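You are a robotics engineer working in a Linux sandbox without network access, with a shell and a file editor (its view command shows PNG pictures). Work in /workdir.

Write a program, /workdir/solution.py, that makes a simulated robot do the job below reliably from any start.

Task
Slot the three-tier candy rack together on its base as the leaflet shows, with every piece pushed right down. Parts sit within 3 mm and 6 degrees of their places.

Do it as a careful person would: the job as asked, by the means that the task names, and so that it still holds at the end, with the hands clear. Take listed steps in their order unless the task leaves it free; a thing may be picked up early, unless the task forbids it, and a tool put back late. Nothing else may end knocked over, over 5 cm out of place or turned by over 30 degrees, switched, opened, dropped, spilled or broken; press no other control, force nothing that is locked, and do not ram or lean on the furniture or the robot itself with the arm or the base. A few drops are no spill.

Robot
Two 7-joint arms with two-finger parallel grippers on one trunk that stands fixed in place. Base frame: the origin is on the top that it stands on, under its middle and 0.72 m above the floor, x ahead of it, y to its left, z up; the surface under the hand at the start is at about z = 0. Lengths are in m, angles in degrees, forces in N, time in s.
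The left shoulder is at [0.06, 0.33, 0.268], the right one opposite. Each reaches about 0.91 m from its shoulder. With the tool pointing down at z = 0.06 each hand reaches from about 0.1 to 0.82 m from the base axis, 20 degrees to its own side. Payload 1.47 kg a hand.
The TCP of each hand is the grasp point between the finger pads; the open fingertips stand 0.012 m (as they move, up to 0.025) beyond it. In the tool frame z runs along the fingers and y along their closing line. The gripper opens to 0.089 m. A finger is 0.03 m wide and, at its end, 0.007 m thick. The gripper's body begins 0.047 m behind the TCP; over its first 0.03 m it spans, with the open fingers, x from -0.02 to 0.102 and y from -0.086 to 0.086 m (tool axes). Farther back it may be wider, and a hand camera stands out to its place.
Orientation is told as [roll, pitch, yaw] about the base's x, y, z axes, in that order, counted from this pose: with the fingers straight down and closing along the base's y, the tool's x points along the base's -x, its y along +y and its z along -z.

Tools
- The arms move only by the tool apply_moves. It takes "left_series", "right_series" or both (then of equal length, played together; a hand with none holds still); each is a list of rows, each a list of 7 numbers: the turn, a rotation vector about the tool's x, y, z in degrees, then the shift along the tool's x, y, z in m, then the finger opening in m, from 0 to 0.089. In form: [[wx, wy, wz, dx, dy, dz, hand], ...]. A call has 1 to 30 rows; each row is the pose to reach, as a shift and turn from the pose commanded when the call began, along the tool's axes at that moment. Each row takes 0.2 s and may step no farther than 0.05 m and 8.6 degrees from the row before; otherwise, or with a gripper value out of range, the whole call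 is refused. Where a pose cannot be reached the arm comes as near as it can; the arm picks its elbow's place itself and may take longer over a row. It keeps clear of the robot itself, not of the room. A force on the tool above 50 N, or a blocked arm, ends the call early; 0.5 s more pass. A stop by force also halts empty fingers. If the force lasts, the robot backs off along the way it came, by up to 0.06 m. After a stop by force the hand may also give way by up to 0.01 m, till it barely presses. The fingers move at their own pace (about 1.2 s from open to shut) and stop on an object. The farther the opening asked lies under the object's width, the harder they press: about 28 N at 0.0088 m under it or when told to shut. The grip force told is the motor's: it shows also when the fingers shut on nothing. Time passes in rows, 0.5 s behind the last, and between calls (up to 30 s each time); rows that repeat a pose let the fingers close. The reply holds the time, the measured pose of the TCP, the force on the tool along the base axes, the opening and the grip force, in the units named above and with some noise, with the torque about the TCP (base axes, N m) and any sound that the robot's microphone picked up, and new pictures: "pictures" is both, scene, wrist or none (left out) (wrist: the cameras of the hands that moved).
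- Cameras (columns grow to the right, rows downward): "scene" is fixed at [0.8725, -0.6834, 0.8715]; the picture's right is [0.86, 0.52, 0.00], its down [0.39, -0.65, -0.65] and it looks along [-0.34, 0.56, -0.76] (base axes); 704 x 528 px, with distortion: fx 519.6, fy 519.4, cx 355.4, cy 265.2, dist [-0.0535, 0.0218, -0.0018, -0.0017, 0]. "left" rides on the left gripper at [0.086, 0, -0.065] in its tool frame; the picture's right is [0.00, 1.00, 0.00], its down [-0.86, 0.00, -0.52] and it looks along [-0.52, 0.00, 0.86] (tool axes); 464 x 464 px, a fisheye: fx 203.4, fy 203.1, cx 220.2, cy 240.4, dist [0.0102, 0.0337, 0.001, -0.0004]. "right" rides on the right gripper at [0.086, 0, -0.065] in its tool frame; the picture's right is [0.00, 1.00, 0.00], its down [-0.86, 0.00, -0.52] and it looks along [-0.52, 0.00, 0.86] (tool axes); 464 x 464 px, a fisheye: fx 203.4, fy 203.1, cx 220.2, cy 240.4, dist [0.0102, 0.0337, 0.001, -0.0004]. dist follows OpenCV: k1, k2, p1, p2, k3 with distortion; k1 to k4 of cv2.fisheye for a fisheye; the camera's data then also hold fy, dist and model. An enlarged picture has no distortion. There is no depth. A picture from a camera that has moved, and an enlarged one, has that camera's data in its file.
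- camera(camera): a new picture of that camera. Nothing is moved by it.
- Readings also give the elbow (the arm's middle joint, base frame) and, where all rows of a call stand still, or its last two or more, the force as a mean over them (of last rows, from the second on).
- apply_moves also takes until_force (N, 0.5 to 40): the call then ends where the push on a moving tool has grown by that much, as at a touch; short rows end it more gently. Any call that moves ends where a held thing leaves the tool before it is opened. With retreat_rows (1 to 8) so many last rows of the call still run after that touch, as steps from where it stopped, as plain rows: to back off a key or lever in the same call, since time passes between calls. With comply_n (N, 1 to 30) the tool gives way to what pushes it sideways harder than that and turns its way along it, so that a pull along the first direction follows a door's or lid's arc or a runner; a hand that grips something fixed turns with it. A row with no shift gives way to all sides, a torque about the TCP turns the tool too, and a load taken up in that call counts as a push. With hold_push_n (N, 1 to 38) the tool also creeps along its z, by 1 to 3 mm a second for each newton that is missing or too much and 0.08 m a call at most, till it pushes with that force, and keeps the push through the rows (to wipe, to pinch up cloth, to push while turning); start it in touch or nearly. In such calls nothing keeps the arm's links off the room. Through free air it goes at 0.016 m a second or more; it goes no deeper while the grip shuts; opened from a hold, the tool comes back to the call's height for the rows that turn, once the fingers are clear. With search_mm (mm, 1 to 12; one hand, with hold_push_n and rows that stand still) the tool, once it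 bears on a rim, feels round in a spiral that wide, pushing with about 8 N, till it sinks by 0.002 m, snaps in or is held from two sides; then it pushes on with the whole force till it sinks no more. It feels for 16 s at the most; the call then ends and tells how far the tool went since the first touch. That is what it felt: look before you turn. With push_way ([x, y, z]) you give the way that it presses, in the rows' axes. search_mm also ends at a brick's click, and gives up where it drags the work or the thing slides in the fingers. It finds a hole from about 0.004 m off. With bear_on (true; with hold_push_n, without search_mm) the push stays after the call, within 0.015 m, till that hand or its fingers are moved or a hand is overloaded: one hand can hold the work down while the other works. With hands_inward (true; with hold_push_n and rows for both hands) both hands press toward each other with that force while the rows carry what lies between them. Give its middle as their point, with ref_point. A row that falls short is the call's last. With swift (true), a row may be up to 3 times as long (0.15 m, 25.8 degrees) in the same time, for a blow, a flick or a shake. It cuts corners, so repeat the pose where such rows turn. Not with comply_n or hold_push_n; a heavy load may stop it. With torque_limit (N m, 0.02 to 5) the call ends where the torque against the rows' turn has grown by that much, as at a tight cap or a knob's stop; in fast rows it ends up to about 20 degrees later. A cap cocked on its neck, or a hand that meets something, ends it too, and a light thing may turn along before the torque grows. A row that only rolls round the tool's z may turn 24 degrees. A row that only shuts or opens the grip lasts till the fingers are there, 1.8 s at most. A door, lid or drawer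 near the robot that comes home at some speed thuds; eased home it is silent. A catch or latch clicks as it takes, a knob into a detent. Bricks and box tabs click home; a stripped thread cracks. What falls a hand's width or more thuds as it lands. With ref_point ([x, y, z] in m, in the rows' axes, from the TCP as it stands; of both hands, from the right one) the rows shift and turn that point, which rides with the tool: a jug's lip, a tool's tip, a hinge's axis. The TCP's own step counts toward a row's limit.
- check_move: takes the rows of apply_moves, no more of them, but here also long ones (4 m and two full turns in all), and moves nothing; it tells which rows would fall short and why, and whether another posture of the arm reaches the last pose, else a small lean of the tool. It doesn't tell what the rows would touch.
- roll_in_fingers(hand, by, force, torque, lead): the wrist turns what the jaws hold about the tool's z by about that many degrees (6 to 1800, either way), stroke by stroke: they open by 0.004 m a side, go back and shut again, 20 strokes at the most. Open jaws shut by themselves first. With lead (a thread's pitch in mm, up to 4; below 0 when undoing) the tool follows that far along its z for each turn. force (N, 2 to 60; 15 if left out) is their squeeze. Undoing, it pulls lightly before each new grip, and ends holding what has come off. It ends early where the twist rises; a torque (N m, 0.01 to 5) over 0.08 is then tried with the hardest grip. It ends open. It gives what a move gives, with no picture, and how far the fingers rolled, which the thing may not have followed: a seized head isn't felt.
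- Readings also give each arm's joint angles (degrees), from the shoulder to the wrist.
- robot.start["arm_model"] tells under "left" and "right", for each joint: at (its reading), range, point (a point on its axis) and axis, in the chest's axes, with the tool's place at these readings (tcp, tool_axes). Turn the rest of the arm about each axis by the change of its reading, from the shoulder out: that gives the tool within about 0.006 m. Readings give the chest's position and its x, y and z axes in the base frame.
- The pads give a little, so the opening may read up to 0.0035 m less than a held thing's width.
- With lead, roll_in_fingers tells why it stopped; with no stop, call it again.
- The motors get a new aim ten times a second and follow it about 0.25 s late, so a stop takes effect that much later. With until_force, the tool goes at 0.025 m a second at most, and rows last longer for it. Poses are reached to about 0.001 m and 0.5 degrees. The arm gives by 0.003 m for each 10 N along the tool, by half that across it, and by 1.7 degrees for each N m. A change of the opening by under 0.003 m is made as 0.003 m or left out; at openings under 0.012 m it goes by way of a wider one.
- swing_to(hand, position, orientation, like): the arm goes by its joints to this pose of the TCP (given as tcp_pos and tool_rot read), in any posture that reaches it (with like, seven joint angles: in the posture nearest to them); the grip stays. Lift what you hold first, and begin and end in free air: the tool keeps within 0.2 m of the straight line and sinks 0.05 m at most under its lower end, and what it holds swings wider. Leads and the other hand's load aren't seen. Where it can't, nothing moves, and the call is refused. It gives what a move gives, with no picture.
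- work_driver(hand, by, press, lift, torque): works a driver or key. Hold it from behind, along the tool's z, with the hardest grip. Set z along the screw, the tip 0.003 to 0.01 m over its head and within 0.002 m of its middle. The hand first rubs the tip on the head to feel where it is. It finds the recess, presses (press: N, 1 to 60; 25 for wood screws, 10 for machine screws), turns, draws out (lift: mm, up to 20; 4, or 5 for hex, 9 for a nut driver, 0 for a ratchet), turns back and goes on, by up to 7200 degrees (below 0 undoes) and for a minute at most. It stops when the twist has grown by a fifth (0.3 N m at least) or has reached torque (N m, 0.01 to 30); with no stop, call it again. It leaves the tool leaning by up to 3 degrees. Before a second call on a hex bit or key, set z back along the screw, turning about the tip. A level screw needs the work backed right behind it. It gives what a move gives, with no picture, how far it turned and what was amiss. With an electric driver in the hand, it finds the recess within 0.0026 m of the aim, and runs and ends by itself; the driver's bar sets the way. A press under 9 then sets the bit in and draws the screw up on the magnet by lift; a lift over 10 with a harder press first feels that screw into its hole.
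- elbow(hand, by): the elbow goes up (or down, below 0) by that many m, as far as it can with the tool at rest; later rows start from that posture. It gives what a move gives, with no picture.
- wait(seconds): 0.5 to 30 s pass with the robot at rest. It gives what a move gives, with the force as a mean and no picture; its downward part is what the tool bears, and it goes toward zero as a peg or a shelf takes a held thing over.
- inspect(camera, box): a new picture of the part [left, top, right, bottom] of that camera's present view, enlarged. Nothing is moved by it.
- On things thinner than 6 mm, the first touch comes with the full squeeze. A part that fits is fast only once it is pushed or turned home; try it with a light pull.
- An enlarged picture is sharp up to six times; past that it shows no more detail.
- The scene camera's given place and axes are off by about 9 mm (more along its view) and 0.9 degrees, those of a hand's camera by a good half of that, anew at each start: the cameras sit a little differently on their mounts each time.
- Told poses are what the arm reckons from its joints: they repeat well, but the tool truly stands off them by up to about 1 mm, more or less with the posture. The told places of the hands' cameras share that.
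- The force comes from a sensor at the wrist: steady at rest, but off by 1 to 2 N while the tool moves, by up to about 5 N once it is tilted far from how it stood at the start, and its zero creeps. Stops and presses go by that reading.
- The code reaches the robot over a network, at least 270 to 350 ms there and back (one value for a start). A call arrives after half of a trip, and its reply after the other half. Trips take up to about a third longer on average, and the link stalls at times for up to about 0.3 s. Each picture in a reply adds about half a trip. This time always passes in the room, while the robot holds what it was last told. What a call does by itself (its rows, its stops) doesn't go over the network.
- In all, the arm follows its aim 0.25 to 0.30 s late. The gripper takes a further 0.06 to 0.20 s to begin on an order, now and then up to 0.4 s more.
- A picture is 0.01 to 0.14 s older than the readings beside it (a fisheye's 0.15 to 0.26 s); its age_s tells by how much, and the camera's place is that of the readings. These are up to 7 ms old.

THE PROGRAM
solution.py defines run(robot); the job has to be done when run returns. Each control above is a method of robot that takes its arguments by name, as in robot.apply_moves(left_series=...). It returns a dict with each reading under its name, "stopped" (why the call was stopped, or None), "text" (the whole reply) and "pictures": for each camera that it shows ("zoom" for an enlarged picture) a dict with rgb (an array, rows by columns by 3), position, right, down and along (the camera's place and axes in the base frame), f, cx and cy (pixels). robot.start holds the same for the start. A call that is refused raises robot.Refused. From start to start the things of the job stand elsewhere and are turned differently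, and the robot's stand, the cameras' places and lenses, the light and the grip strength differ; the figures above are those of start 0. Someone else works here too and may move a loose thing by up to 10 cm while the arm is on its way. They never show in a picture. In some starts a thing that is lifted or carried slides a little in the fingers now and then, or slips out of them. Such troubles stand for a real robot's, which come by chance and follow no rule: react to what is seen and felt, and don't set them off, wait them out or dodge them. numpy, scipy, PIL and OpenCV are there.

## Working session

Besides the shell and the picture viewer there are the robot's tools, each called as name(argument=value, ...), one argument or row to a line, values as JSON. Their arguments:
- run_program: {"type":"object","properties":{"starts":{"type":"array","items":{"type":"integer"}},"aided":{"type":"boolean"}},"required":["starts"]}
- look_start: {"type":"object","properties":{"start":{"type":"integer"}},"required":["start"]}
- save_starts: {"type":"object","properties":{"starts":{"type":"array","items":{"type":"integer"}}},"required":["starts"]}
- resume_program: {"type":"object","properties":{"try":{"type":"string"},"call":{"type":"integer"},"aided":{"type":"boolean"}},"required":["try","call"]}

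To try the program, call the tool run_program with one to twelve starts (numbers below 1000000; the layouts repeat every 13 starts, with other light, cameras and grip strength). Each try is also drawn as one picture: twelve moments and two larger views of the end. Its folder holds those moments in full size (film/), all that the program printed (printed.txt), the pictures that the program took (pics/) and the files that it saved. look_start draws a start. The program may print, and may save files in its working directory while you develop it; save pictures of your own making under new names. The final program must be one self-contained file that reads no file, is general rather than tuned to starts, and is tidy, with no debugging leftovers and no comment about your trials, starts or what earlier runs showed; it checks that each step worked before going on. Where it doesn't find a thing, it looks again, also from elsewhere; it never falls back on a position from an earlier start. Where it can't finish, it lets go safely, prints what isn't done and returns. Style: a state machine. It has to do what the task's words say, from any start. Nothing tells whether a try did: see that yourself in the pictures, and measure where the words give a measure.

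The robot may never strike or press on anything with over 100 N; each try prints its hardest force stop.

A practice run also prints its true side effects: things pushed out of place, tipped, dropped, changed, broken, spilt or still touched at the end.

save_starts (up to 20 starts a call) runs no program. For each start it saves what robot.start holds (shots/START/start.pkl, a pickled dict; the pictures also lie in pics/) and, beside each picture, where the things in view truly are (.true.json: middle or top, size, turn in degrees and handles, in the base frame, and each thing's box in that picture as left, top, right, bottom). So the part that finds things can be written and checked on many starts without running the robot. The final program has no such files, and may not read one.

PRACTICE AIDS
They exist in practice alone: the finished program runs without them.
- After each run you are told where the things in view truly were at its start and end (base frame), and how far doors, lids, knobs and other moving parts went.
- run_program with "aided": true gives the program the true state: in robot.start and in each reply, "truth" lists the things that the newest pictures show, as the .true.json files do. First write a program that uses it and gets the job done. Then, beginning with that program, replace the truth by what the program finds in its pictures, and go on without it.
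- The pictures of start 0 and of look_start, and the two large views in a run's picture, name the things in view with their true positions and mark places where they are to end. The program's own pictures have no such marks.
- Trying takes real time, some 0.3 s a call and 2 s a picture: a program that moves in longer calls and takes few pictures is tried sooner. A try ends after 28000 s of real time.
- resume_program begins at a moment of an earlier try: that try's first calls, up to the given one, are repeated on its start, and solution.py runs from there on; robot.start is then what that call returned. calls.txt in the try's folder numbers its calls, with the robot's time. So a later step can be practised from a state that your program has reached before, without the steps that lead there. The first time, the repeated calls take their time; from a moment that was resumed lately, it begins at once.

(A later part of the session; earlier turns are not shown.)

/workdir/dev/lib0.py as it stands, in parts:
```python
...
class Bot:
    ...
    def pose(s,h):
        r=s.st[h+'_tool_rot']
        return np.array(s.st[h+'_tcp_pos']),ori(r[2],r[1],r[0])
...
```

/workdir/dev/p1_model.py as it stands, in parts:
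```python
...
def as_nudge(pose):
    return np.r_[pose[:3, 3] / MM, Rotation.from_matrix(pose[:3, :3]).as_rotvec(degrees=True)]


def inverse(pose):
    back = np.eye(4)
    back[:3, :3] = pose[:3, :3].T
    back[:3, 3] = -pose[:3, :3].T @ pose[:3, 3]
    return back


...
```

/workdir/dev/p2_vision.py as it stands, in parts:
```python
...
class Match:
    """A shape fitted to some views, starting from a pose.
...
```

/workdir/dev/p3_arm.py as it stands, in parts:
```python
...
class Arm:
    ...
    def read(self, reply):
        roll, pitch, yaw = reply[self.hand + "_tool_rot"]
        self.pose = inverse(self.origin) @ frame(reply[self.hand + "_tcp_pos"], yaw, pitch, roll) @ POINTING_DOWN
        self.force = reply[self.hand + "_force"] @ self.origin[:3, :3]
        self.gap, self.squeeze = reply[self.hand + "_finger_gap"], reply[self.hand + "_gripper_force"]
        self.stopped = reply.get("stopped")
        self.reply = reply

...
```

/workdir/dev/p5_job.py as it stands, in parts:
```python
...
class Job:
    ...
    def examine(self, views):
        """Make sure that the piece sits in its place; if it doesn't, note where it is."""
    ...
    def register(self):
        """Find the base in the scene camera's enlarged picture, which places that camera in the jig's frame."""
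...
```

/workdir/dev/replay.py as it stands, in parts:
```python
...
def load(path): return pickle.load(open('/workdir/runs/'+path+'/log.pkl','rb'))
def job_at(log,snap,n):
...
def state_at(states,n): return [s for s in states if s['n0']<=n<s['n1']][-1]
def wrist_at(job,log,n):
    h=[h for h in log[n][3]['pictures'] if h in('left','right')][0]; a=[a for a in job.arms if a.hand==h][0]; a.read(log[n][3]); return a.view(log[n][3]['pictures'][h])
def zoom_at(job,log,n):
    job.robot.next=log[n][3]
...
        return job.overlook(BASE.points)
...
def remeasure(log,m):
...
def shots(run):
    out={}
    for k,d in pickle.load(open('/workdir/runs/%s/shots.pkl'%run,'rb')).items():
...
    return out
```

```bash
        views = [arm.move((pose, 0.04), opening=0.025, look=True) for pose in poses]
        guesses = scan(views[1], BASE, np.eye(4), 0.05, [*range(-4, 5, 2), *range(176, 185, 2)], count=2)
        quality, mount, jig = max((hand_eye(views, guess) for guess in guesses), key=lambda result: result[0])
        if quality < 0.85:
            raise Trouble("the base cannot be measured")
        arm.mount, arm.calibrated = mount, True
        for other in self.arms:
            if other is arm or not other.calibrated:
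                other.rebase(jig)
        return self.scout if all(arm.calibrated for arm in self.arms) else self.calibrate

    def scout(self):
        """Find the leaflet, which stands by the dividers and may lean over them."""
        centre = np.array([-0.2, 0.4, 0.1])
        self.work_with(self.nearest_arm(centre))
        eyes = [(-0.14, 0.02, 0.37), (-0.12, 0.12, 0.5), (0.1, 0.05, 0.5), (0.1, 0.05, 0.37)]
        views = self.look_from(eyes, centre, 0.35)
        for view in views:
            view.ignore(self.things())
        matches = [Match(views, LEAFLET, guess, (10, 10, 10, 4, 4, 4), self.solids(), reaches=(10, 6, 4, 2.5, 1.5))
                   for guess in likely_poses(views, LEAFLET, centre, 0.3)] if len(views) > 2 else []
        found = max(matches, key=lambda m: m.support * m.seen, default=None)
        self.leaflet = found.pose if found and found.support > 0.5 else None
        return self.register

    def register(self):
        """Find the base in the scene camera's enlarged picture, which places that camera in the jig's frame."""
        for arm in self.arms:
            self.park(arm)
        self.scene.pose = inverse(self.arms[0].origin) @ self.scene.told
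        view = self.overlook(BASE.points * 1.2)
        stock = [solid for piece in self.pieces for solid in piece.solids()]
        found = max((Match([view], BASE, moved(guess, x, y), (10, 10, 20, 1.5, 1.5, 2), stock, reaches=(12, 8, 4, 2, 1.5))
                     for guess in scan(view, BASE, np.eye(4), 0.08, range(-3, 4), count=3)
                     for x, y in itertools.product((-0.004, 0, 0.004), repeat=2)),
                    key=lambda found: found.support + found.slots)
        if min(found.support, found.slots) < 0.9 - 0.05 * self.setbacks[None]:
            raise Trouble("the scene camera does not show the base clearly")
        self.scene.pose = inverse(found.pose) @ self.scene.pose
        return self.choose

    # ------------------------------------------------------------ states: one piece

    def choose(self):
        self.piece = next((piece for piece in self.pieces if not piece.done), None)
        return self.find if self.piece else self.inspect

    def find(self):
        """Go to where the piece should be and look for it."""
        if self.piece.lost:
            return self.search
        arm = self.plan()
        for _ in range(4):
            self.work_with(arm)
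            if not self.identify(self.come_in()):
                self.piece.lost = True
                return self.search
            arm = self.plan()
            change = as_nudge(inverse(arm.aim) @ arm.within_reach(self.stand_off(ENTRY_BACK)))
            if arm is self.arm and np.abs(change).max() < 20:
                return self.approach
        raise Trouble("it is not seen twice in the same place")

    def search(self):
        """Look for a piece that has fallen or been moved: round its last place first, then all along the board."""
        piece = self.piece
        last = piece.middle() * [1, 1, 0]
        places = [np.array([x, y, 0]) for x in (0.05, -0.2) for y in (-0.4, -0.2, 0, 0.2, 0.4)]
        for centre in [last] + sorted(places, key=lambda place: np.linalg.norm(place - last)):
            views = self.look_round(centre + 0.03 * EZ, 0.2)
            found = self.discover(views, centre + 0.03 * EZ, 0.2) if len(views) > 2 else None
            if found:
                piece.seen_at(found.pose)
                piece.loose, self.views = True, views
                return self.find
        self.setbacks[piece] += SETBACKS_ALLOWED // 2
        raise Trouble("it is nowhere to be seen")

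    def approach(self):
        """Come close to the piece and measure it again."""
        arm = self.arm
        arm.exit = arm.within_reach(self.stand_off(ENTRY_BACK))
        view = arm.move((arm.exit, 0.02), (self.stand_off(LOOK_BACK), 0.03), opening=self.grip.opening, look=True)
        if not self.recognise(view, (3, 3, 0.5, 0.2, 0.2, 2)):
            raise Trouble("it is not where it was")
        return self.grasp

    def grasp(self):
        """Bring the open fingers round the piece, shut them and check that they hold it."""
        piece, arm, grip = self.piece, self.arm, self.grip
        growth = fingertip(grip.width) - fingertip(grip.opening)
        if grip.flush:
            arm.move((self.stand_off(0.05), 0.01), (self.stand_off(0.012), 0.005), (self.stand_off(-growth - 0.003), 0.0015),
                     until_force=4)
            depth = (inverse(self.stand_off(0)) @ arm.pose)[2, 3] - growth
            free = depth > -0.0035
            if free:
                arm.move((self.stand_off(-depth), 0.003))
        else:
            arm.move((self.stand_off(0.05), 0.01), (self.stand_off(0), 0.005), until_force=7)
            free = not arm.stopped
        if not (free and arm.take(piece.shape, grip, piece.pose)):
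            piece.spurned[grip] += 1
            arm.move(opening=grip.opening)
            arm.move((self.stand_off(LOOK_BACK), 0.015))
            raise Trouble("the fingers missed it" if free else "the fingers met something")
        giver = self.other(arm)
        if giver.grip:
            giver.let_go(0.008)
            giver.move((advanced(giver.aim, -0.04), 0.01), (advanced(giver.aim, -0.1), 0.025))
            arm.exit = None
            self.park(giver)
            return self.transport
        return self.lift

    def lift(self):
        """Raise the piece out of where it stands and bring it into the open."""
        arm = self.arm
        arm.move((moved(arm.aim, z=0.036), 0.005), until_force=15)
        if arm.stopped:
            self.piece.spurned[arm.grip] += 1
            self.touch_down()
            raise Trouble("it is caught on something")
        if arm.exit is not None:
            arm.move((at_height(arm.exit, max(arm.exit[2, 3], arm.aim[2, 3])), 0.03))
            arm.exit = None
        return self.transport if self.direct else self.hand_over

    def hand_over(self):
        """Hold the piece out between the arms, for the other hand to take it as the rack needs it."""
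        piece, giver = self.piece, self.arm
        cost, grip, goal, pose = min(self.meetings(giver), key=lambda meeting: meeting[0], default=(np.inf,) * 4)
        if cost == np.inf:
            return self.put_down
        self.travel(giver, pose @ inverse(giver.hold))
        view = giver.move((pose @ inverse(giver.hold), 0.02), look=True)
        found = self.match([view], giver.pose @ giver.hold, LOOSE, reaches=(10, 6, 4, 2.5, 1.5))
        piece.pose, piece.goal, piece.loose, self.views = found.pose, goal, True, [view]
        self.arm, self.grip, self.way, self.direct = self.other(giver), grip, grip.ways[-1], True
        if not self.recognise(self.come_in(), LOOSE):
            raise Trouble("the second hand does not see it")
        return self.approach

    def put_down(self):
        """Lay the piece flat on a free part of the board or the table, where it can be gripped anew."""
        arm = self.arm
        places = [tool((x, y, 0.06), yaw) for x, y in ((0.08, 0.3), (-0.28, -0.05)) for yaw in range(0, 360, 45)]
        pose = min(places, key=lambda place: arm.chain.strain([place]) + tightness(
            clearance(arm.solids(moved(place, z=-0.03)), self.solids(margin=0.02)) / 5))
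        self.travel(arm, pose)
        arm.move((pose, 0.03))
        self.touch_down()
        return self.find

    def transport(self):
        """Carry the piece over its place, no higher than it has to go."""
        arm, obstacles = self.arm, self.solids()
        self.drift = np.eye(4)
        end = self.tool_for(*self.hover())
        for height in np.arange(max(arm.aim[2, 3], end[2, 3] + 0.02), 0.6, 0.015):
            up, over = (arm.within_reach(at_height(pose, height)) for pose in (arm.aim, end))
            path = [between(up, over, part) for part in np.linspace(0, 1, 15)]
            if all(clearance(arm.solids(pose), obstacles) > 0.025 for pose in path):
                break
        if arm.chain.strain(path[::2]) < np.inf and up[2, 2] < -0.6:
            self.measure(arm.move((up, 0.03), (up, 0.03), (over, 0.035), look=True))
        else:
            self.travel(arm, over)
            self.measure(arm.move((over, 0.03), look=True))
        return self.align

    def align(self):
        """Hold the piece just above its slots and measure it there until it is in line."""
        arm = self.arm
        for _ in range(4):
            hover = self.tool_for(*self.hover())
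            level = arm.within_reach(at_height(hover, max(hover[2, 3] + 0.015, arm.aim[2, 3])))
            clear = at_height(hover, min(level[2, 3], hover[2, 3] + 0.06))
            arm.move((level, 0.01), (clear, 0.025), (moved(hover, z=0.015), 0.015))
            self.measure(arm.move((hover, 0.005), until_force=6, look=True))
            if np.abs(as_nudge(inverse(arm.aim) @ self.tool_for(*self.hover()))).max() < 1.5:
                break
        return self.insert

    def insert(self):
        """Lower the piece into its slots, giving way sideways, and push it down onto its seat."""
        piece, arm = self.piece, self.arm
        aside, lift = self.hover()
        if piece.passes is not None:
            arm.move((self.tool_for(aside, lift - 0.002), 0.004), (self.tool_for(aside, lift - 0.014), 0.004), until_force=6)
            if arm.stopped:
                raise Trouble("it meets the rack on its way down")
            aside, lift = piece.passes[2], lift - 0.01
        arm.move((self.tool_for(aside, lift - 0.004), 0.004))
        arm.move((self.tool_for(aside, -0.01), 0.0022), until_force=10, comply_n=1.5)
        if abs(self.above_seat()) > 0.0025:
            self.measure(arm.move(look=True))
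        if 0.0025 < self.above_seat() < piece.kind.entry + 0.003:
            arm.move(hold_push_n=10, search_mm=3, push_way=(-arm.aim[2, :3]).tolist())
            arm.aim = arm.pose
        if self.above_seat() > 0.0025:
            raise Trouble(f"it stops {self.above_seat() / MM:.0f} mm above its seat")
        return self.release

    def release(self):
        """Let go, draw back and check in the pictures that the piece sits in its place."""
        piece, arm = self.piece, self.arm
        arm.let_go(0.006)
        piece.pose, piece.loose = piece.goal, True
        view = arm.move((moved(arm.aim, z=0.03), 0.015), (moved(arm.aim, z=LOOK_BACK), 0.03), look=True)
        self.examine([view, self.overlook(carry(piece.goal, piece.shape.points))])
        return self.choose

    def recover(self):
        """Go on from what the hands feel: with the piece if one of them still holds it, else by finding it anew."""
        piece, reply = self.piece, self.robot.wait(seconds=1)
        for arm in self.arms:
            arm.read(reply)
            arm.aim = arm.pose
            if arm.grip and not arm.feels(arm.grip):
                piece.pose, piece.lost, arm.grip = arm.pose @ arm.hold, True, None
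        holder = next((arm for arm in self.arms if arm.grip), None)
        if holder is None:
            return self.find
        piece.lost = False
        if holder is not self.arm:
            piece.spurned[self.grip] += 1
            self.direct = False
        self.work_with(holder)
        return self.lift

    # ------------------------------------------------------------ states: the end

    def inspect(self):
        """Look the finished rack over once more."""
        views = self.look_round(0.08 * EZ, 0.17, count=3)
        self.park(self.arm)
        views.append(self.overlook(np.vstack([carry(p.goal, p.shape.points) for p in self.pieces])))
        for self.piece in self.pieces:
            self.examine(views)
        return self.finish

    def give_up(self):
        """Set down whatever is still held."""
        for arm in self.arms:
            if arm.grip and arm.feels(arm.grip):
                self.work_with(arm)
                self.touch_down()
        return self.finish

    def finish(self):
        for arm in self.arms:
            arm.grip = None
            self.park(arm)


def run(robot):
    Job(robot).run()
E
python - <<'E'
s=open('/workdir/dev/p1_model.py').read()
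a="        self.parts = [(np.eye(4)"
s=s.replace(a,"        self.radius = np.linalg.norm(self.points - self.middle, axis=1).max()\n"+a,1)
open('/workdir/dev/p1_model.py','w').write(s)
E
cat > build.sh <<'E'
#!/bin/bash
cd /workdir/dev
P="p1_model.py p2_vision.py p3_arm.py p4_kit.py p5_job.py"
if [ "$1" = final ]; then cat $P > ../solution.py; else cat $P dbg_run.py $1 > ../solution.py; fi
python -c "import ast;ast.parse(open('/workdir/solution.py').read())" && wc -l ../solution.py
E
cat > replay.py <<'E'
# offline helpers: rebuild views from a debug log
for f in 'p1_model p2_vision p3_arm p4_kit p5_job dbg'.split(): exec(compile(open('/workdir/dev/%s.py'%f).read(),'/workdir/dev/%s.py'%f,'exec'))
class FakeRobot:
    class Refused(Exception): pass
    def __init__(s,start): s.start=start; s.next=None
    def inspect(s,**k): return s.next
def load(path): return pickle.load(open('/workdir/runs/'+path+'/log.pkl','rb'))
def job_at(log,snap,n):
    job=Job(FakeRobot(log[0][3]))
    for a in job.arms:
        a.rebase(snap['cal'][a.hand][1]); a.mount=snap['cal'][a.hand][0]
        a.read([l[3] for l in log[:n+1] if a.hand+'_tcp_pos' in l[3]][-1]); a.aim=a.pose
        if a.hand==snap['hand']: job.arm=a
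    for p,a,b,c in zip(job.pieces,snap['poses'],snap['goals'],snap['done']): p.pose,p.goal,p.done=a,b,c
    p=job.piece=job.pieces[snap['piece']] if snap['piece'] is not None else None
    job.drift,job.scene.pose=snap['drift'],snap['scene']
    if 'holds' in snap:
        for q,a,b in zip(job.pieces,snap['loose'],snap['lost']): q.loose,q.lost=a,b
        job.leaflet,job.way,job.direct=snap['leaflet'],snap['way'],snap['direct']
        mk=lambda g: None if g is None else Grip(*g)
        job.grip=mk(snap['grip'])
        for a in job.arms: a.grip,a.slip=mk(snap['holds'][a.hand][0]),snap['holds'][a.hand][1].copy(); a.shape=p.shape if p else None
    elif p is not None and snap['grip'] is not None:
        job.grip=job.arm.grip=Grip(snap['grip'],[-EZ],6,8,0,True,False); job.arm.slip=snap['slip'].copy(); job.arm.shape=p.shape
    return job
def state_at(states,n): return [s for s in states if s['n0']<=n<s['n1']][-1]
def wrist_at(job,log,n):
    h=[h for h in log[n][3]['pictures'] if h in('left','right')][0]; a=[a for a in job.arms if a.hand==h][0]; a.read(log[n][3]); return a.view(log[n][3]['pictures'][h])
def zoom_at(job,log,n):
    job.robot.next=log[n][3]
    cam=log[n][2]['camera']
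    if cam=='scene':
        for a in job.arms: a.read([l[3] for l in log[:n+1] if a.hand+'_tcp_pos' in l[3]][-1])
        return job.overlook(BASE.points)
    k=max(i for i in range(n) if cam in (log[i][3].get('pictures') or {})); w=wrist_at(job,log,k); job.arm=[a for a in job.arms if a.hand==cam][0]
    return job.close_up(w,w.pose[:3,3]+0.3*w.pose[:3,2],0.1)
def remeasure(log,m):
    job=job_at(log,m,m['n']); w=wrist_at(job,log,m['n']); job.robot.next=log[m['n']+1][3]; job.quality=job.measure(w); return job
def shots(run):
    out={}
    for k,d in pickle.load(open('/workdir/runs/%s/shots.pkl'%run,'rb')).items():
        v=View.__new__(View); v.__dict__=d; v.novel=np.ones((*v.image.shape[:2],1),np.float32); v.hiders=[]; out[k]=v
    return out
E
cat > /tmp/a.py <<'E'
exec(open('/workdir/dev/replay.py').read())
for s in (5,9):
    log,states,ms=load('013_start%d'%s)
    st=[x for x in states if x['name']=='register'][0]
    job=job_at(log,st,st['n1']-1)
    for p in job.pieces:
        job.piece=p; t=time.time(); a=job.plan(); job.arm=a
        g=job.grip; print(s,p.name,a.hand,p.kind.grips.index(g),'direct',job.direct,'tcp',g.pose[:3,3]/MM,'z',g.pose[:3,2],'x',g.pose[:3,0],'w',g.width,g.flush,'goal yaw',round(heading(p.goal)),'%.1fs'%(time.time()-t))
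        p.pose=p.goal; p.done=True
E
python /tmp/a.py
```

```text
bash: line 106: git: command not found
5 left side right 8 direct True tcp [ 0.    0.   85.34] z [ 0.  0. -1.] x [-1.  0.  0.] w 0.009000000000000001 False goal yaw 0 0.1s
5 right side right 8 direct True tcp [ 0.    0.   85.34] z [ 0.  0. -1.] x [-1.  0.  0.] w 0.009000000000000001 False goal yaw 0 0.1s
5 shelf 1 left 4 direct True tcp [0.   0.   4.88] z [ 0.  0. -1.] x [-1.  0.  0.] w 0.055 False goal yaw 90 0.1s
5 shelf 2 left 4 direct True tcp [0.   0.   4.88] z [ 0.  0. -1.] x [-1.  0.  0.] w 0.055 False goal yaw 90 0.1s
5 shelf 3 left 13 direct True tcp [-48.63   0.     6.99] z [ 0.17  0.   -0.98] x [0.98 0.   0.17] w 0.055 False goal yaw 90 1.6s
5 lip 1 right 3 direct True tcp [ 0.   0.  85.2] z [ 0.  0. -1.] x [1. 0. 0.] w 0.006 False goal yaw 90 0.1s
5 lip 2 right 3 direct True tcp [ 0.   0.  85.2] z [ 0.  0. -1.] x [1. 0. 0.] w 0.006 False goal yaw 90 0.1s
5 lip 3 right 3 direct True tcp [ 0.   0.  85.2] z [ 0.  0. -1.] x [1. 0. 0.] w 0.006 False goal yaw 90 0.1s
5 header right 3 direct True tcp [  0.    0.  108.2] z [ 0.  0. -1.] x [1. 0. 0.] w 0.006 False goal yaw 90 0.1s
5 divider 1 left 7 direct True tcp [ 0.   0.  30.2] z [ 0.  0. -1.] x [1. 0. 0.] w 0.006 False goal yaw 0 0.1s
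5 divider 2 left 7 direct True tcp [ 0.   0.  30.2] z [ 0.  0. -1.] x [1. 0. 0.] w 0.006 False goal yaw 0 0.1s
5 divider 3 left 7 direct True tcp [ 0.   0.  30.2] z [ 0.  0. -1.] x [1. 0. 0.] w 0.006 False goal yaw 0 0.1s
5 divider 4 left 7 direct True tcp [ 0.   0.  30.2] z [ 0.  0. -1.] x [1. 0. 0.] w 0.006 False goal yaw 0 0.1s
5 divider 5 left 7 direct True tcp [ 0.   0.  30.2] z [ 0.  0. -1.] x [1. 0. 0.] w 0.006 False goal yaw 0 0.1s
9 left side right 8 direct True tcp [ 0.    0.   85.34] z [ 0.  0. -1.] x [-1.  0.  0.] w 0.009000000000000001 False goal yaw 0 0.1s
9 right side right 8 direct True tcp [ 0.    0.   85.34] z [ 0.  0. -1.] x [-1.  0.  0.] w 0.009000000000000001 False goal yaw 0 0.1s
9 shelf 1 left 4 direct True tcp [0.   0.   4.88] z [ 0.  0. -1.] x [-1.  0.  0.] w 0.055 False goal yaw 90 0.1s
9 shelf 2 left 4 direct True tcp [0.   0.   4.88] z [ 0.  0. -1.] x [-1.  0.  0.] w 0.055 False goal yaw 90 0.1s
9 shelf 3 left 13 direct True tcp [-48.63   0.     6.99] z [ 0.17  0.   -0.98] x [0.98 0.   0.17] w 0.055 False goal yaw 90 1.9s
9 lip 1 right 3 direct True tcp [ 0.   0.  85.2] z [ 0.  0. -1.] x [1. 0. 0.] w 0.006 False goal yaw 90 0.2s
9 lip 2 right 3 direct True tcp [ 0.   0.  85.2] z [ 0.  0. -1.] x [1. 0. 0.] w 0.006 False goal yaw 90 0.1s
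9 lip 3 right 3 direct True tcp [ 0.   0.  85.2] z [ 0.  0. -1.] x [1. 0. 0.] w 0.006 False goal yaw 90 0.1s
9 header right 3 direct True tcp [  0.    0.  108.2] z [ 0.  0. -1.] x [1. 0. 0.] w 0.006 False goal yaw 90 0.1s
9 divider 1 left 7 direct True tcp [ 0.   0.  30.2] z [ 0.  0. -1.] x [1. 0. 0.] w 0.006 False goal yaw 0 0.1s
9 divider 2 left 7 direct True tcp [ 0.   0.  30.2] z [ 0.  0. -1.] x [1. 0. 0.] w 0.006 False goal yaw 0 0.1s
9 divider 3 left 7 direct True tcp [ 0.   0.  30.2] z [ 0.  0. -1.] x [1. 0. 0.] w 0.006 False goal yaw 0 0.1s
9 divider 4 left 7 direct True tcp [ 0.   0.  30.2] z [ 0.  0. -1.] x [1. 0. 0.] w 0.006 False goal yaw 0 0.1s
9 divider 5 left 7 direct True tcp [ 0.   0.  30.2] z [ 0.  0. -1.] x [1. 0. 0.] w 0.006 False goal yaw 0 0.0s
```

```bash
cd /workdir/dev; cat > t18.py <<'E'
exec(open('/workdir/dev/replay.py').read())
np.set_printoptions(precision=1)
for s in map(int,sys.argv[1:]):
    log,states,ms=load('013_start%d'%s)
    st=[x for x in states if x['name']=='register'][0]
    job=job_at(log,st,st['n1']-1); old=job.scene.pose.copy(); job.robot.next=log[st['n1']-1][3]
    for a in job.arms: a.parked=True
    M0=Match.__init__; got=[]
    def mi(s,*a,**k): M0(s,*a,**k); got.append((round(s.support,2),round(s.slots,2)))
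    Match.__init__=mi; t=time.time()
    try: job.register()
    except Trouble as e: print('trouble',e)
    Match.__init__=M0
    print(s,'register',sorted(set(got),key=lambda g:-sum(g))[:4],'change at base',as_nudge(job.scene.pose@inverse(old)),'%.1fs'%(time.time()-t)); new=job.scene.pose
    out=[]
    for st in states:
        if st['name']=='release':
            st['scene']=new; job=job_at(log,st,st['n1']-1); n=st['n1']-1
            views=[wrist_at(job,log,n-1),zoom_at(job,log,n)]; got=[]; Match.__init__=mi
            try: job.examine(views); ok=True
            except Trouble: ok=False
            Match.__init__=M0
            if not ok or got[1][0]>got[0][0]+0.03 or got[0][0]<0.5: print('  examine',job.piece.name,ok,got,as_nudge(inverse(job.piece.goal)@job.piece.pose))
    for i,m in enumerate(ms):
        m['scene']=new; t=time.time(); job=remeasure(log,m); dt=time.time()-t
        st=state_at(states,m['n']); nxt=ms[i+1]['slip'] if i+1<len(ms) and ms[i+1]['piece']==m['piece'] and np.any(ms[i+1]['slip']) else st['slip']
        if np.abs(job.arm.slip-nxt).max()>1 or np.abs(job.arm.slip).max()>2.5 or job.quality<0.5: print('  measure',m['n'],job.piece.name,st['name'],'prev',m['slip'],'new',job.arm.slip,'old',nxt,'q %.2f %.1fs'%(job.quality,dt))
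E
(python t18.py 0 2 4 5 6 7 > /tmp/o1.txt 2>&1 &); python t18.py 9 10 11 12 13 14 > /tmp/o2.txt 2>&1; sleep 5; cat /tmp/o1.txt /tmp/o2.txt
```

```text
9 register [(1.0, np.float64(1.0)), (0.73, np.float64(0.86)), (0.73, np.float64(0.85)), (0.46, np.float64(0.27))] change at base [ 0.  0.  0.  0. -0.  0.] 2.3s
10 register [(1.0, np.float64(1.0)), (0.89, np.float64(0.78)), (0.88, np.float64(0.78)), (0.49, np.float64(0.32))] change at base [ 0.  0.  0.  0. -0. -0.] 2.5s
  examine lip 1 True [(0.69, 0.0), (0.78, 0.0)] [0. 0. 0. 0. 0. 0.]
  examine lip 2 True [(0.66, 0.0), (0.72, 0.0)] [0. 0. 0. 0. 0. 0.]
  measure 168 divider 1 transport prev [0. 0. 0. 0. 0. 0.] new [-2.7  0.5 -1.   0.1  0.1 -0.3] old [-3.1  0.6 -0.9  0.5  0.3 -0.6] q 0.75 3.0s
  measure 170 divider 1 align prev [-3.1  0.6 -0.9  0.5  0.3 -0.6] new [-3.2  0.5 -0.9  0.8  0.9 -0.5] old [-2.9  0.6 -0.5  0.6  0.4 -0.7] q 0.87 2.9s
  measure 183 divider 2 transport prev [0. 0. 0. 0. 0. 0.] new [-4.4  0.5 -0.1  0.1 -0.1 -0.4] old [-4.6  0.6  0.4  0.6  0.4 -0.7] q 0.64 3.4s
  measure 185 divider 2 align prev [-4.6  0.6  0.4  0.6  0.4 -0.7] new [-4.7  0.5 -0.4  0.5 -0.1 -0.7] old [-4.8  0.5 -0.8  0.2 -0.1 -0.8] q 0.84 3.4s
  measure 213 divider 4 transport prev [0. 0. 0. 0. 0. 0.] new [-3.2  0.5 -0.   0.2  0.1 -0.4] old [-3.1  0.5  0.1  0.7  0.2 -0.8] q 0.67 3.8s
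  measure 215 divider 4 align prev [-3.1  0.5  0.1  0.7  0.2 -0.8] new [-3.6  0.5  0.1  0.5  1.  -0.4] old [-2.8  0.2 -0.8 -0.2 -0.1 -0.5] q 0.82 3.3s
  measure 228 divider 5 transport prev [0. 0. 0. 0. 0. 0.] new [-4.5  0.6  0.   0.3  0.3 -0.4] old [-4.5  0.6  0.7  0.6  0.3 -0.7] q 0.73 3.8s
  measure 230 divider 5 align prev [-4.5  0.6  0.7  0.6  0.3 -0.7] new [-4.2  0.5 -0.1  0.4  0.2 -0.3] old [-4.   0.5  0.2  0.6  0.5 -0.5] q 0.78 4.0s
11 register [(1.0, np.float64(1.0)), (0.69, np.float64(0.68)), (0.42, np.float64(0.27)), (0.42, np.float64(0.26))] change at base [ 0.  0.  0.  0. -0.  0.] 2.2s
  measure 42 right side align prev [ 0.1 -0.  -0.4 -0.2 -0.2  0.1] new [ 0.2  0.  -0.9 -0.1  0.1  0. ] old [ 0.3 -0.1  0.1 -0.   0.2  0.1] q 0.76 2.2s
12 register [(1.0, np.float64(1.0)), (0.89, np.float64(0.78)), (0.45, np.float64(0.28)), (0.43, np.float64(0.28))] change at base [ 0. -0.  0. -0. -0. -0.] 2.2s
  measure 105 lip 1 align prev [ 1.3 -0.4  1.4  0.1  0.1 -0. ] new [ 0.8  0.2 -1.8 -0.3 -0.1  0.1] old [ 1.5 -0.8  0.3 -0.1  0.1  0.2] q 0.84 2.7s
  measure 119 lip 2 transport prev [0. 0. 0. 0. 0. 0.] new [ 1.4 -0.1 -0.  -0.3 -0.   0.2] old [ 1.9 -0.6  1.1  0.   0.   0.2] q 0.76 2.9s
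  measure 135 lip 3 transport prev [0. 0. 0. 0. 0. 0.] new [ 1.6 -0.6 -0.5 -0.3  0.3  0.2] old [ 1.   0.5 -1.6 -0.1  0.1  0.1] q 0.83 3.3s
  measure 168 divider 1 transport prev [0. 0. 0. 0. 0. 0.] new [ 1.8  0.6 -2.9  0.4 -0.2 -0.4] old [ 0.7  0.7 -2.1  0.4  2.  -0.3] q 0.77 3.4s
  measure 198 divider 3 transport prev [0. 0. 0. 0. 0. 0.] new [ 1.   0.5 -2.5  0.3  0.2 -0.2] old [ 1.   0.8 -2.7  0.1  2.1 -0.2] q 0.78 3.6s
  measure 228 divider 5 transport prev [0. 0. 0. 0. 0. 0.] new [-0.9  0.6 -1.7  0.1 -0.6  0.1] old [-1.2  0.6 -0.8  0.1 -1.7 -0.1] q 0.78 3.6s
13 register [(1.0, np.float64(1.0)), (0.88, np.float64(0.81)), (0.85, np.float64(0.76)), (0.78, np.float64(0.74))] change at base [0. 0. 0. 0. 0. 0.] 2.2s
  measure 87 shelf 3 transport prev [0. 0. 0. 0. 0. 0.] new [-0.1  0.6  4.  -0.1  0.1  0.2] old [-0.1  0.6  4.1 -0.1  0.   0.2] q 0.92 2.3s
  measure 89 shelf 3 align prev [-0.1  0.6  4.1 -0.1  0.   0.2] new [-0.1  0.6  4.1 -0.1  0.1  0.1] old [-0.1  0.6  4.  -0.2  0.   0.1] q 0.92 2.3s
  measure 103 lip 1 transport prev [0. 0. 0. 0. 0. 0.] new [ 0.2 -0.1  0.  -0.3 -0.4 -0.1] old [ 1.2 -0.1 -1.3 -0.3 -1.  -0.2] q 0.74 2.4s
  measure 137 lip 3 align prev [ 0.6 -0.5 -1.4 -0.2 -0.1  0. ] new [ 1.8  0.2 -0.1 -0.3  0.   0.1] old [ 0.8 -0.5  2.5 -0.2 -0.3 -0. ] q 0.71 2.8s
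  measure 139 lip 3 align prev [ 0.8 -0.5  2.5 -0.2 -0.3 -0. ] new [ 0.8 -0.3  2.6 -0.1 -0.5 -0.1] old [ 1.1 -0.5  2.8 -0.1 -0.4 -0. ] q 0.75 3.0s
  measure 153 header transport prev [0. 0. 0. 0. 0. 0.] new [-0.2  0.2 -3.1 -0.1  0.3  0.1] old [-1.1  0.1 -2.3 -0.   0.4  0.1] q 0.88 3.5s
  measure 170 divider 1 transport prev [0. 0. 0. 0. 0. 0.] new [-0.9  0.8 -0.6 -0.4  0.4 -0.1] old [-7.5  0.8 -3.8 -0.  -5.3  0. ] q 0.85 3.2s
  measure 172 divider 1 align prev [-7.5  0.8 -3.8 -0.  -5.3  0. ] new [-1.8  0.7 -1.4 -0.   1.3 -0.2] old [ -1.2   0.8 -10.5   0.1  -5.2  -0. ] q 0.72 3.4s
  measure 174 divider 1 align prev [ -1.2   0.8 -10.5   0.1  -5.2  -0. ] new [-0.8  0.8 -1.1 -0.1  0.4 -0.3] old [ 0.1  0.7 -7.9 -0.1 -2.8  0.3] q 0.73 2.8s
  measure 176 divider 1 align prev [ 0.1  0.7 -7.9 -0.1 -2.8  0.3] new [-2.   0.7 -0.9 -0.1  1.8 -0.2] old [-0.8  0.8 -8.2 -0.1 -1.4  0.1] q 0.69 2.9s
14 register [(1.0, np.float64(1.0)), (0.83, np.float64(0.77)), (0.82, np.float64(0.77)), (0.46, np.float64(0.27))] change at base [ 0. -0.  0. -0. -0.  0.] 2.0s
  measure 137 lip 3 align prev [ 2.2 -0.8 -1.  -0.2 -0.3 -0.4] new [ 1.7 -0.2 -1.5 -0.2 -0.2 -0.4] old [ 1.9 -0.9 -0.1  0.1 -0.  -0.3] q 0.82 3.0s
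  measure 168 divider 1 transport prev [0. 0. 0. 0. 0. 0.] new [ 0.2 -0.3 -1.2  0.1  0.8 -0.1] old [-0.2 -0.3 -0.8  0.4  1.9 -0. ] q 0.87 3.2s
  measure 170 divider 1 align prev [-0.2 -0.3 -0.8  0.4  1.9 -0. ] new [-0.2 -0.3 -0.8  0.2  0.4 -0.1] old [-0.6 -0.2 -0.1  0.4  2.1 -0.1] q 0.82 3.0s
  measure 183 divider 2 transport prev [0. 0. 0. 0. 0. 0.] new [ 0.5 -0.4 -1.8  0.2  0.2  0. ] old [-0.1 -0.4 -1.1  0.3  2.  -0. ] q 0.85 3.3s
```

```bash
sleep 100; cat /tmp/o1.txt | cut -c1-175; cd /workdir/dev; cat > /tmp/b.py <<'E'
exec(open('/workdir/dev/replay.py').read())
for r in ('014_start8','014_start9'):
    S=shots(r); print(r,{k:(v.data['rgb'].shape,v.data.get('model'),v.pose[:3,3].round(2)) for k,v in S.items()})
E
python /tmp/b.py
```

```text
0 register [(1.0, np.float64(1.0)), (0.88, np.float64(0.8)), (0.79, np.float64(0.75)), (0.77, np.float64(0.66))] change at base [-0.  0. -0.  0.  0. -0.] 2.1s
  examine lip 2 True [(0.69, 0.0), (0.75, 0.0)] [0. 0. 0. 0. 0. 0.]
  examine lip 3 True [(0.66, 0.0), (0.74, 0.0)] [0. 0. 0. 0. 0. 0.]
  measure 155 header align prev [-2.6  0.4 -2.7  0.   0.2 -0.2] new [-2.2  0.6 -2.5 -0.1  0.2 -0.1] old [-1.6  0.4 -2.1 -0.1  0.2 -0.1] q 0.82 2.9s
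  measure 172 divider 1 align prev [-1.   1.  -1.8 -0.1 -1.4 -0.8] new [-2.   1.  -0.7  0.5 -0.8 -0.7] old [-2.8  1.1 -0.4  0.3  0.9 -0.7] q 0.80 3.4s
  measure 176 divider 1 align prev [-1.8  0.9 -2.1  0.1 -0.8 -0.5] new [-1.7  1.1 -1.4  0.5 -0.6 -0.6] old [-2.3  1.1 -0.7 -0.   0.5 -0.8] q 0.85 3.5s
  measure 191 divider 2 align prev [-2.7  0.8 -1.9  0.  -0.1 -0.2] new [-3.3  0.9 -1.5  0.6  0.1 -0.6] old [-3.1  1.  -2.5  0.2 -0.4 -0.7] q 0.81 3.3s
  measure 204 divider 3 transport prev [0. 0. 0. 0. 0. 0.] new [-2.6  0.9 -2.   0.3  0.2 -0.6] old [-2.9  0.8 -1.8 -0.1  0.3 -0.3] q 0.64 3.6s
  measure 206 divider 3 align prev [-2.9  0.8 -1.8 -0.1  0.3 -0.3] new [-3.   1.  -2.4  0.6 -1.  -0.7] old [-3.4  1.1 -1.5  0.2  0.9 -0.8] q 0.82 3.4s
  measure 219 divider 4 transport prev [0. 0. 0. 0. 0. 0.] new [-1.9  1.  -0.9  0.3 -0.  -0.6] old [-2.6  0.9 -0.6  0.1  1.1 -0.5] q 0.80 3.5s
  measure 221 divider 4 align prev [-2.6  0.9 -0.6  0.1  1.1 -0.5] new [-2.7  1.  -0.4  0.7  0.4 -0.7] old [-2.8  1.1 -0.5  0.4  1.2 -0.8] q 0.87 3.6s
  measure 234 divider 5 transport prev [0. 0. 0. 0. 0. 0.] new [-1.9  1.  -1.4  0.5  1.2 -0.6] old [-2.6  1.1 -0.7  0.1  2.4 -0.8] q 0.79 3.7s
  measure 236 divider 5 align prev [-2.6  1.1 -0.7  0.1  2.4 -0.8] new [-2.7  1.  -1.   0.4  1.8 -0.8] old [-2.7  1.1 -0.7  0.2  0.8 -0.9] q 0.80 3.7s
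2 register [(1.0, np.float64(1.0)), (0.88, np.float64(0.8)), (0.77, np.float64(0.63)), (0.78, np.float64(0.57))] change at base [ 0.  0.  0.  0. -0.  0.] 2.1s
  examine lip 1 True [(0.71, 0.0), (0.8, 0.0)] [0. 0. 0. 0. 0. 0.]
  examine lip 2 True [(0.57, 0.0), (0.7, 0.0)] [0. 0. 0. 0. 0. 0.]
  examine lip 3 True [(0.61, 0.0), (0.74, 0.0)] [0. 0. 0. 0. 0. 0.]
  measure 105 lip 1 transport prev [0. 0. 0. 0. 0. 0.] new [ 0.6  0.8 -0.1 -0.1  0.   0.1] old [-0.8  0.2  1.6 -0.  -0.2 -0. ] q 0.85 2.8s
  measure 137 lip 3 transport prev [0. 0. 0. 0. 0. 0.] new [ 1.3  0.2  6.2 -0.  -0.4  0. ] old [ 1.7  0.4  6.3  0.1 -0.5 -0. ] q 0.87 3.2s
  measure 139 lip 3 align prev [ 1.7  0.4  6.3  0.1 -0.5 -0. ] new [ 2.1  0.3  6.1  0.  -0.3  0. ] old [ 3.3  0.2  5.7 -0.  -0.4 -0. ] q 0.84 2.9s
  measure 141 lip 3 align prev [ 3.3  0.2  5.7 -0.  -0.4 -0. ] new [ 2.1  0.3  6.1  0.  -0.3  0. ] old [ 2.5  0.2  6.1  0.  -0.3  0. ] q 0.85 3.0s
4 register [(0.99, np.float64(1.0)), (0.87, np.float64(0.79)), (0.66, np.float64(0.46)), (0.65, np.float64(0.45))] change at base [ 6.5 -8.1  9.4 -0.8  0.5  0.4] 2.0s
  measure 25 left side transport prev [0. 0. 0. 0. 0. 0.] new [-0.3 -0.  -0.   0.  -0.1  0.1] old [-6.5 -0.2  4.1  0.6  0.2  0.5] q 0.80 1.9s
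  measure 27 left side align prev [-6.5 -0.2  4.1  0.6  0.2  0.5] new [-0.3  0.  -0.1 -0.   0.   0.1] old [-4.1 -0.2  1.9  0.7  0.7  0.8] q 0.70 2.2s
  measure 29 left side align prev [-4.1 -0.2  1.9  0.7  0.7  0.8] new [-0.4  0.   0.  -0.   0.   0.1] old [-4.  -0.   2.   0.8  0.6  0.7] q 0.71 2.1s
  measure 34 left side align prev [-4.  -0.   2.   0.8  0.6  0.7] new [-0.4 -0.   0.1 -0.2  0.   0.1] old [-4.  -0.2  2.3  0.6  0.5  0.5] q 0.71 2.2s
  measure 39 left side align prev [-4.  -0.2  2.3  0.6  0.5  0.5] new [-0.4 -0.  -0.  -0.2  0.1  0.1] old [-4.  -0.2  2.1  0.6  0.7  0.8] q 0.72 2.2s
  measure 44 left side align prev [-4.  -0.2  2.1  0.6  0.7  0.8] new [-0.5 -0.   0.  -0.1  0.2  0.1] old [-4.5 -0.1  2.1  0.6  0.9  0.7] q 0.72 1.9s
  measure 49 left side align prev [-4.5 -0.1  2.1  0.6  0.9  0.7] new [-0.5 -0.   0.  -0.2  0.4  0.1] old [-4.5 -0.2  2.2  0.6  0.6  0.4] q 0.71 2.0s
5 register [(1.0, np.float64(1.0)), (0.87, np.float64(0.8)), (0.83, np.float64(0.81)), (0.81, np.float64(0.75))] change at base [ 0. -0.  0. -0. -0. -0.] 2.3s
  examine lip 1 True [(0.73, 0.0), (0.79, 0.0)] [0. 0. 0. 0. 0. 0.]
  examine lip 2 True [(0.66, 0.0), (0.83, 0.0)] [0. 0. 0. 0. 0. 0.]
  examine lip 3 True [(0.69, 0.0), (0.77, 0.0)] [0. 0. 0. 0. 0. 0.]
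  measure 41 right side transport prev [0. 0. 0. 0. 0. 0.] new [-0.   0.9 -0.9  0.3 -0.1  0.2] old [-1.8  0.2 -3.   0.2  0.7 -0.2] q 0.73 2.2s
  measure 105 lip 1 transport prev [0. 0. 0. 0. 0. 0.] new [ 1.5  0.4 -0.5 -0.3  0.   0.1] old [ 1.8  0.3  1.1 -0.1  0.1  0.2] q 0.84 2.6s
  measure 139 lip 3 align prev [ 2.2  0.3 -0.2  0.1 -0.1  0.2] new [ 1.7  1.1 -1.2  0.1 -0.1  0.1] old [ 2.2  0.4  0.3  0.1 -0.   0.2] q 0.87 2.7s
  measure 170 divider 1 transport prev [0. 0. 0. 0. 0. 0.] new [-1.   0.3 -2.8  0.4 -2.1 -0.4] old [-1.1  0.4 -2.9  0.2 -1.8 -0.4] q 0.77 2.8s
  measure 192 divider 2 transport prev [0. 0. 0. 0. 0. 0.] new [-1.6  0.3 -2.1  0.3  1.2 -0.4] old [-0.5  0.5 -2.9  0.7 -2.2 -0.4] q 0.80 2.9s
  measure 194 divider 2 align prev [-0.5  0.5 -2.9  0.7 -2.2 -0.4] new [-1.   0.4 -2.7  0.2 -1.2 -0.2] old [-2.1  0.4 -1.6  0.1  0.4 -0.4] q 0.76 3.1s
  measure 209 divider 3 transport prev [0. 0. 0. 0. 0. 0.] new [-1.1  0.3 -3.3  0.3 -2.  -0.4] old [-1.3  0.4 -2.8  0.2 -3.6 -0.5] q 0.79 3.2s
  measure 211 divider 3 align prev [-1.3  0.4 -2.8  0.2 -3.6 -0.5] new [-0.9  0.4 -3.5  0.3 -3.1 -0.4] old [-2.7  0.4 -2.2  0.1  1.5 -0.5] q 0.76 2.9s
  measure 213 divider 3 align prev [-2.7  0.4 -2.2  0.1  1.5 -0.5] new [-3.   0.3 -1.6  0.4  0.7 -0.4] old [-2.9  0.4 -1.9  0.3  1.2 -0.5] q 0.84 3.7s
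  measure 226 divider 4 transport prev [0. 0. 0. 0. 0. 0.] new [-1.   0.3 -3.5  0.3 -1.1 -0.4] old [-2.3  0.4 -2.5  0.2  2.6 -0.4] q 0.77 3.4s
  measure 228 divider 4 align prev [-2.3  0.4 -2.5  0.2  2.6 -0.4] new [-2.5  0.4 -2.   0.3  1.1 -0.3] old [-2.4  0.4 -1.8  0.4  0.5 -0.4] q 0.81 3.2s
  measure 230 divider 4 align prev [-2.4  0.4 -1.8  0.4  0.5 -0.4] new [-2.7  0.3 -1.7  0.3  0.7 -0.4] old [-2.5  0.4 -1.8  0.3  0.8 -0.4] q 0.77 3.2s
  measure 243 divider 5 transport prev [0. 0. 0. 0. 0. 0.] new [-1.4  0.3 -2.3  0.1  1.5 -0.4] old [-0.5  0.4 -2.6  0.1 -0.7 -0.5] q 0.81 3.3s
6 register [(1.0, np.float64(1.0)), (0.88, np.float64(0.77)), (0.47, np.float64(0.23)), (0.47, np.float64(0.22))] change at base [ 0.  0.  0.  0. -0.  0.] 1.9s
7 register [(1.0, np.float64(1.0)), (0.8, np.float64(0.89)), (0.76, np.float64(0.88)), (0.47, np.float64(0.22))] change at base [ 0.  0.  0.  0. -0.  0.] 2.1s
  measure 25 left side transport prev [0. 0. 0. 0. 0. 0.] new [-0.1 -0.8 -0.6 -0.3  0.2  0. ] old [ 0.4 -0.8  0.8 -0.2  0.1  0.1] q 0.74 1.8s
  measure 40 right side transport prev [0. 0. 0. 0. 0. 0.] new [ 0.4 -0.8 -1.1 -0.2 -0.1  0. ] old [ 0.3  1.1 -1.6  0.1 -0.1 -0. ] q 0.75 2.3s
  measure 102 lip 1 transport prev [0. 0. 0. 0. 0. 0.] new [ 0.9 -0.5  8.7 -0.3  0.1  0. ] old [ 1.3 -0.1  8.6 -0.2  0.1 -0. ] q 0.81 2.4s
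  measure 104 lip 1 align prev [ 1.3 -0.1  8.6 -0.2  0.1 -0. ] new [ 0.6 -0.4 10.4 -0.2 -0.  -0. ] old [ 0.9 -0.3 10.1 -0.1  0.  -0. ] q 0.83 2.5s
  measure 120 lip 2 align prev [ 0.4 -0.5  0.5 -0.3  0.1  0. ] new [ 1.1 -1.  -0.2 -0.3 -0.  -0.1] old [ 2.  -0.4 -1.2 -0.3  0.2  0. ] q 0.77 2.8s
  measure 136 lip 3 transport prev [0. 0. 0. 0. 0. 0.] new [-0.5 -1.1  0.  -0.4  0.1 -0.1] old [ 0.7 -0.4 -1.1 -0.4  0.2 -0. ] q 0.87 2.8s
  measure 201 divider 3 transport prev [0. 0. 0. 0. 0. 0.] new [-3.4  1.2 -0.1  0.3  0.  -0.2] old [-4.1  1.5  0.5  0.5  0.8 -0.4] q 0.61 3.1s
  measure 203 divider 3 align prev [-4.1  1.5  0.5  0.5  0.8 -0.4] new [-3.1  1.3 -0.7  0.3  0.5 -0.4] old [-3.   1.5 -0.1  0.6  0.3 -0.5] q 0.78 3.2s
014_start8 {0: ((464, 464, 3), 'fisheye', array([-0.15, -0.11,  0.32])), 1: ((464, 464, 3), 'fisheye', array([ 0.1 , -0.11,  0.32])), 2: ((464, 464, 3), 'fisheye', array([ 0.12, -0.01,  0.15])), 3: ((464, 464, 3), 'fisheye', array([-0.13, -0.03,  0.15])), 'scene': ((525, 704, 3), None, array([ 0.83, -0.41,  0.92])), 'close': ((525, 704, 3), None, array([ 0.83, -0.41,  0.92]))}
014_start9 {0: ((464, 464, 3), 'fisheye', array([-0.15, -0.11,  0.32])), 1: ((464, 464, 3), 'fisheye', array([ 0.1 , -0.11,  0.32])), 2: ((464, 464, 3), 'fisheye', array([ 0.12, -0.01,  0.15])), 3: ((464, 464, 3), 'fisheye', array([-0.14, -0.03,  0.15])), 'scene': ((525, 704, 3), None, array([0.4 , 0.91, 0.72])), 'close': ((525, 704, 3), None, array([0.4 , 0.91, 0.72]))}
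```

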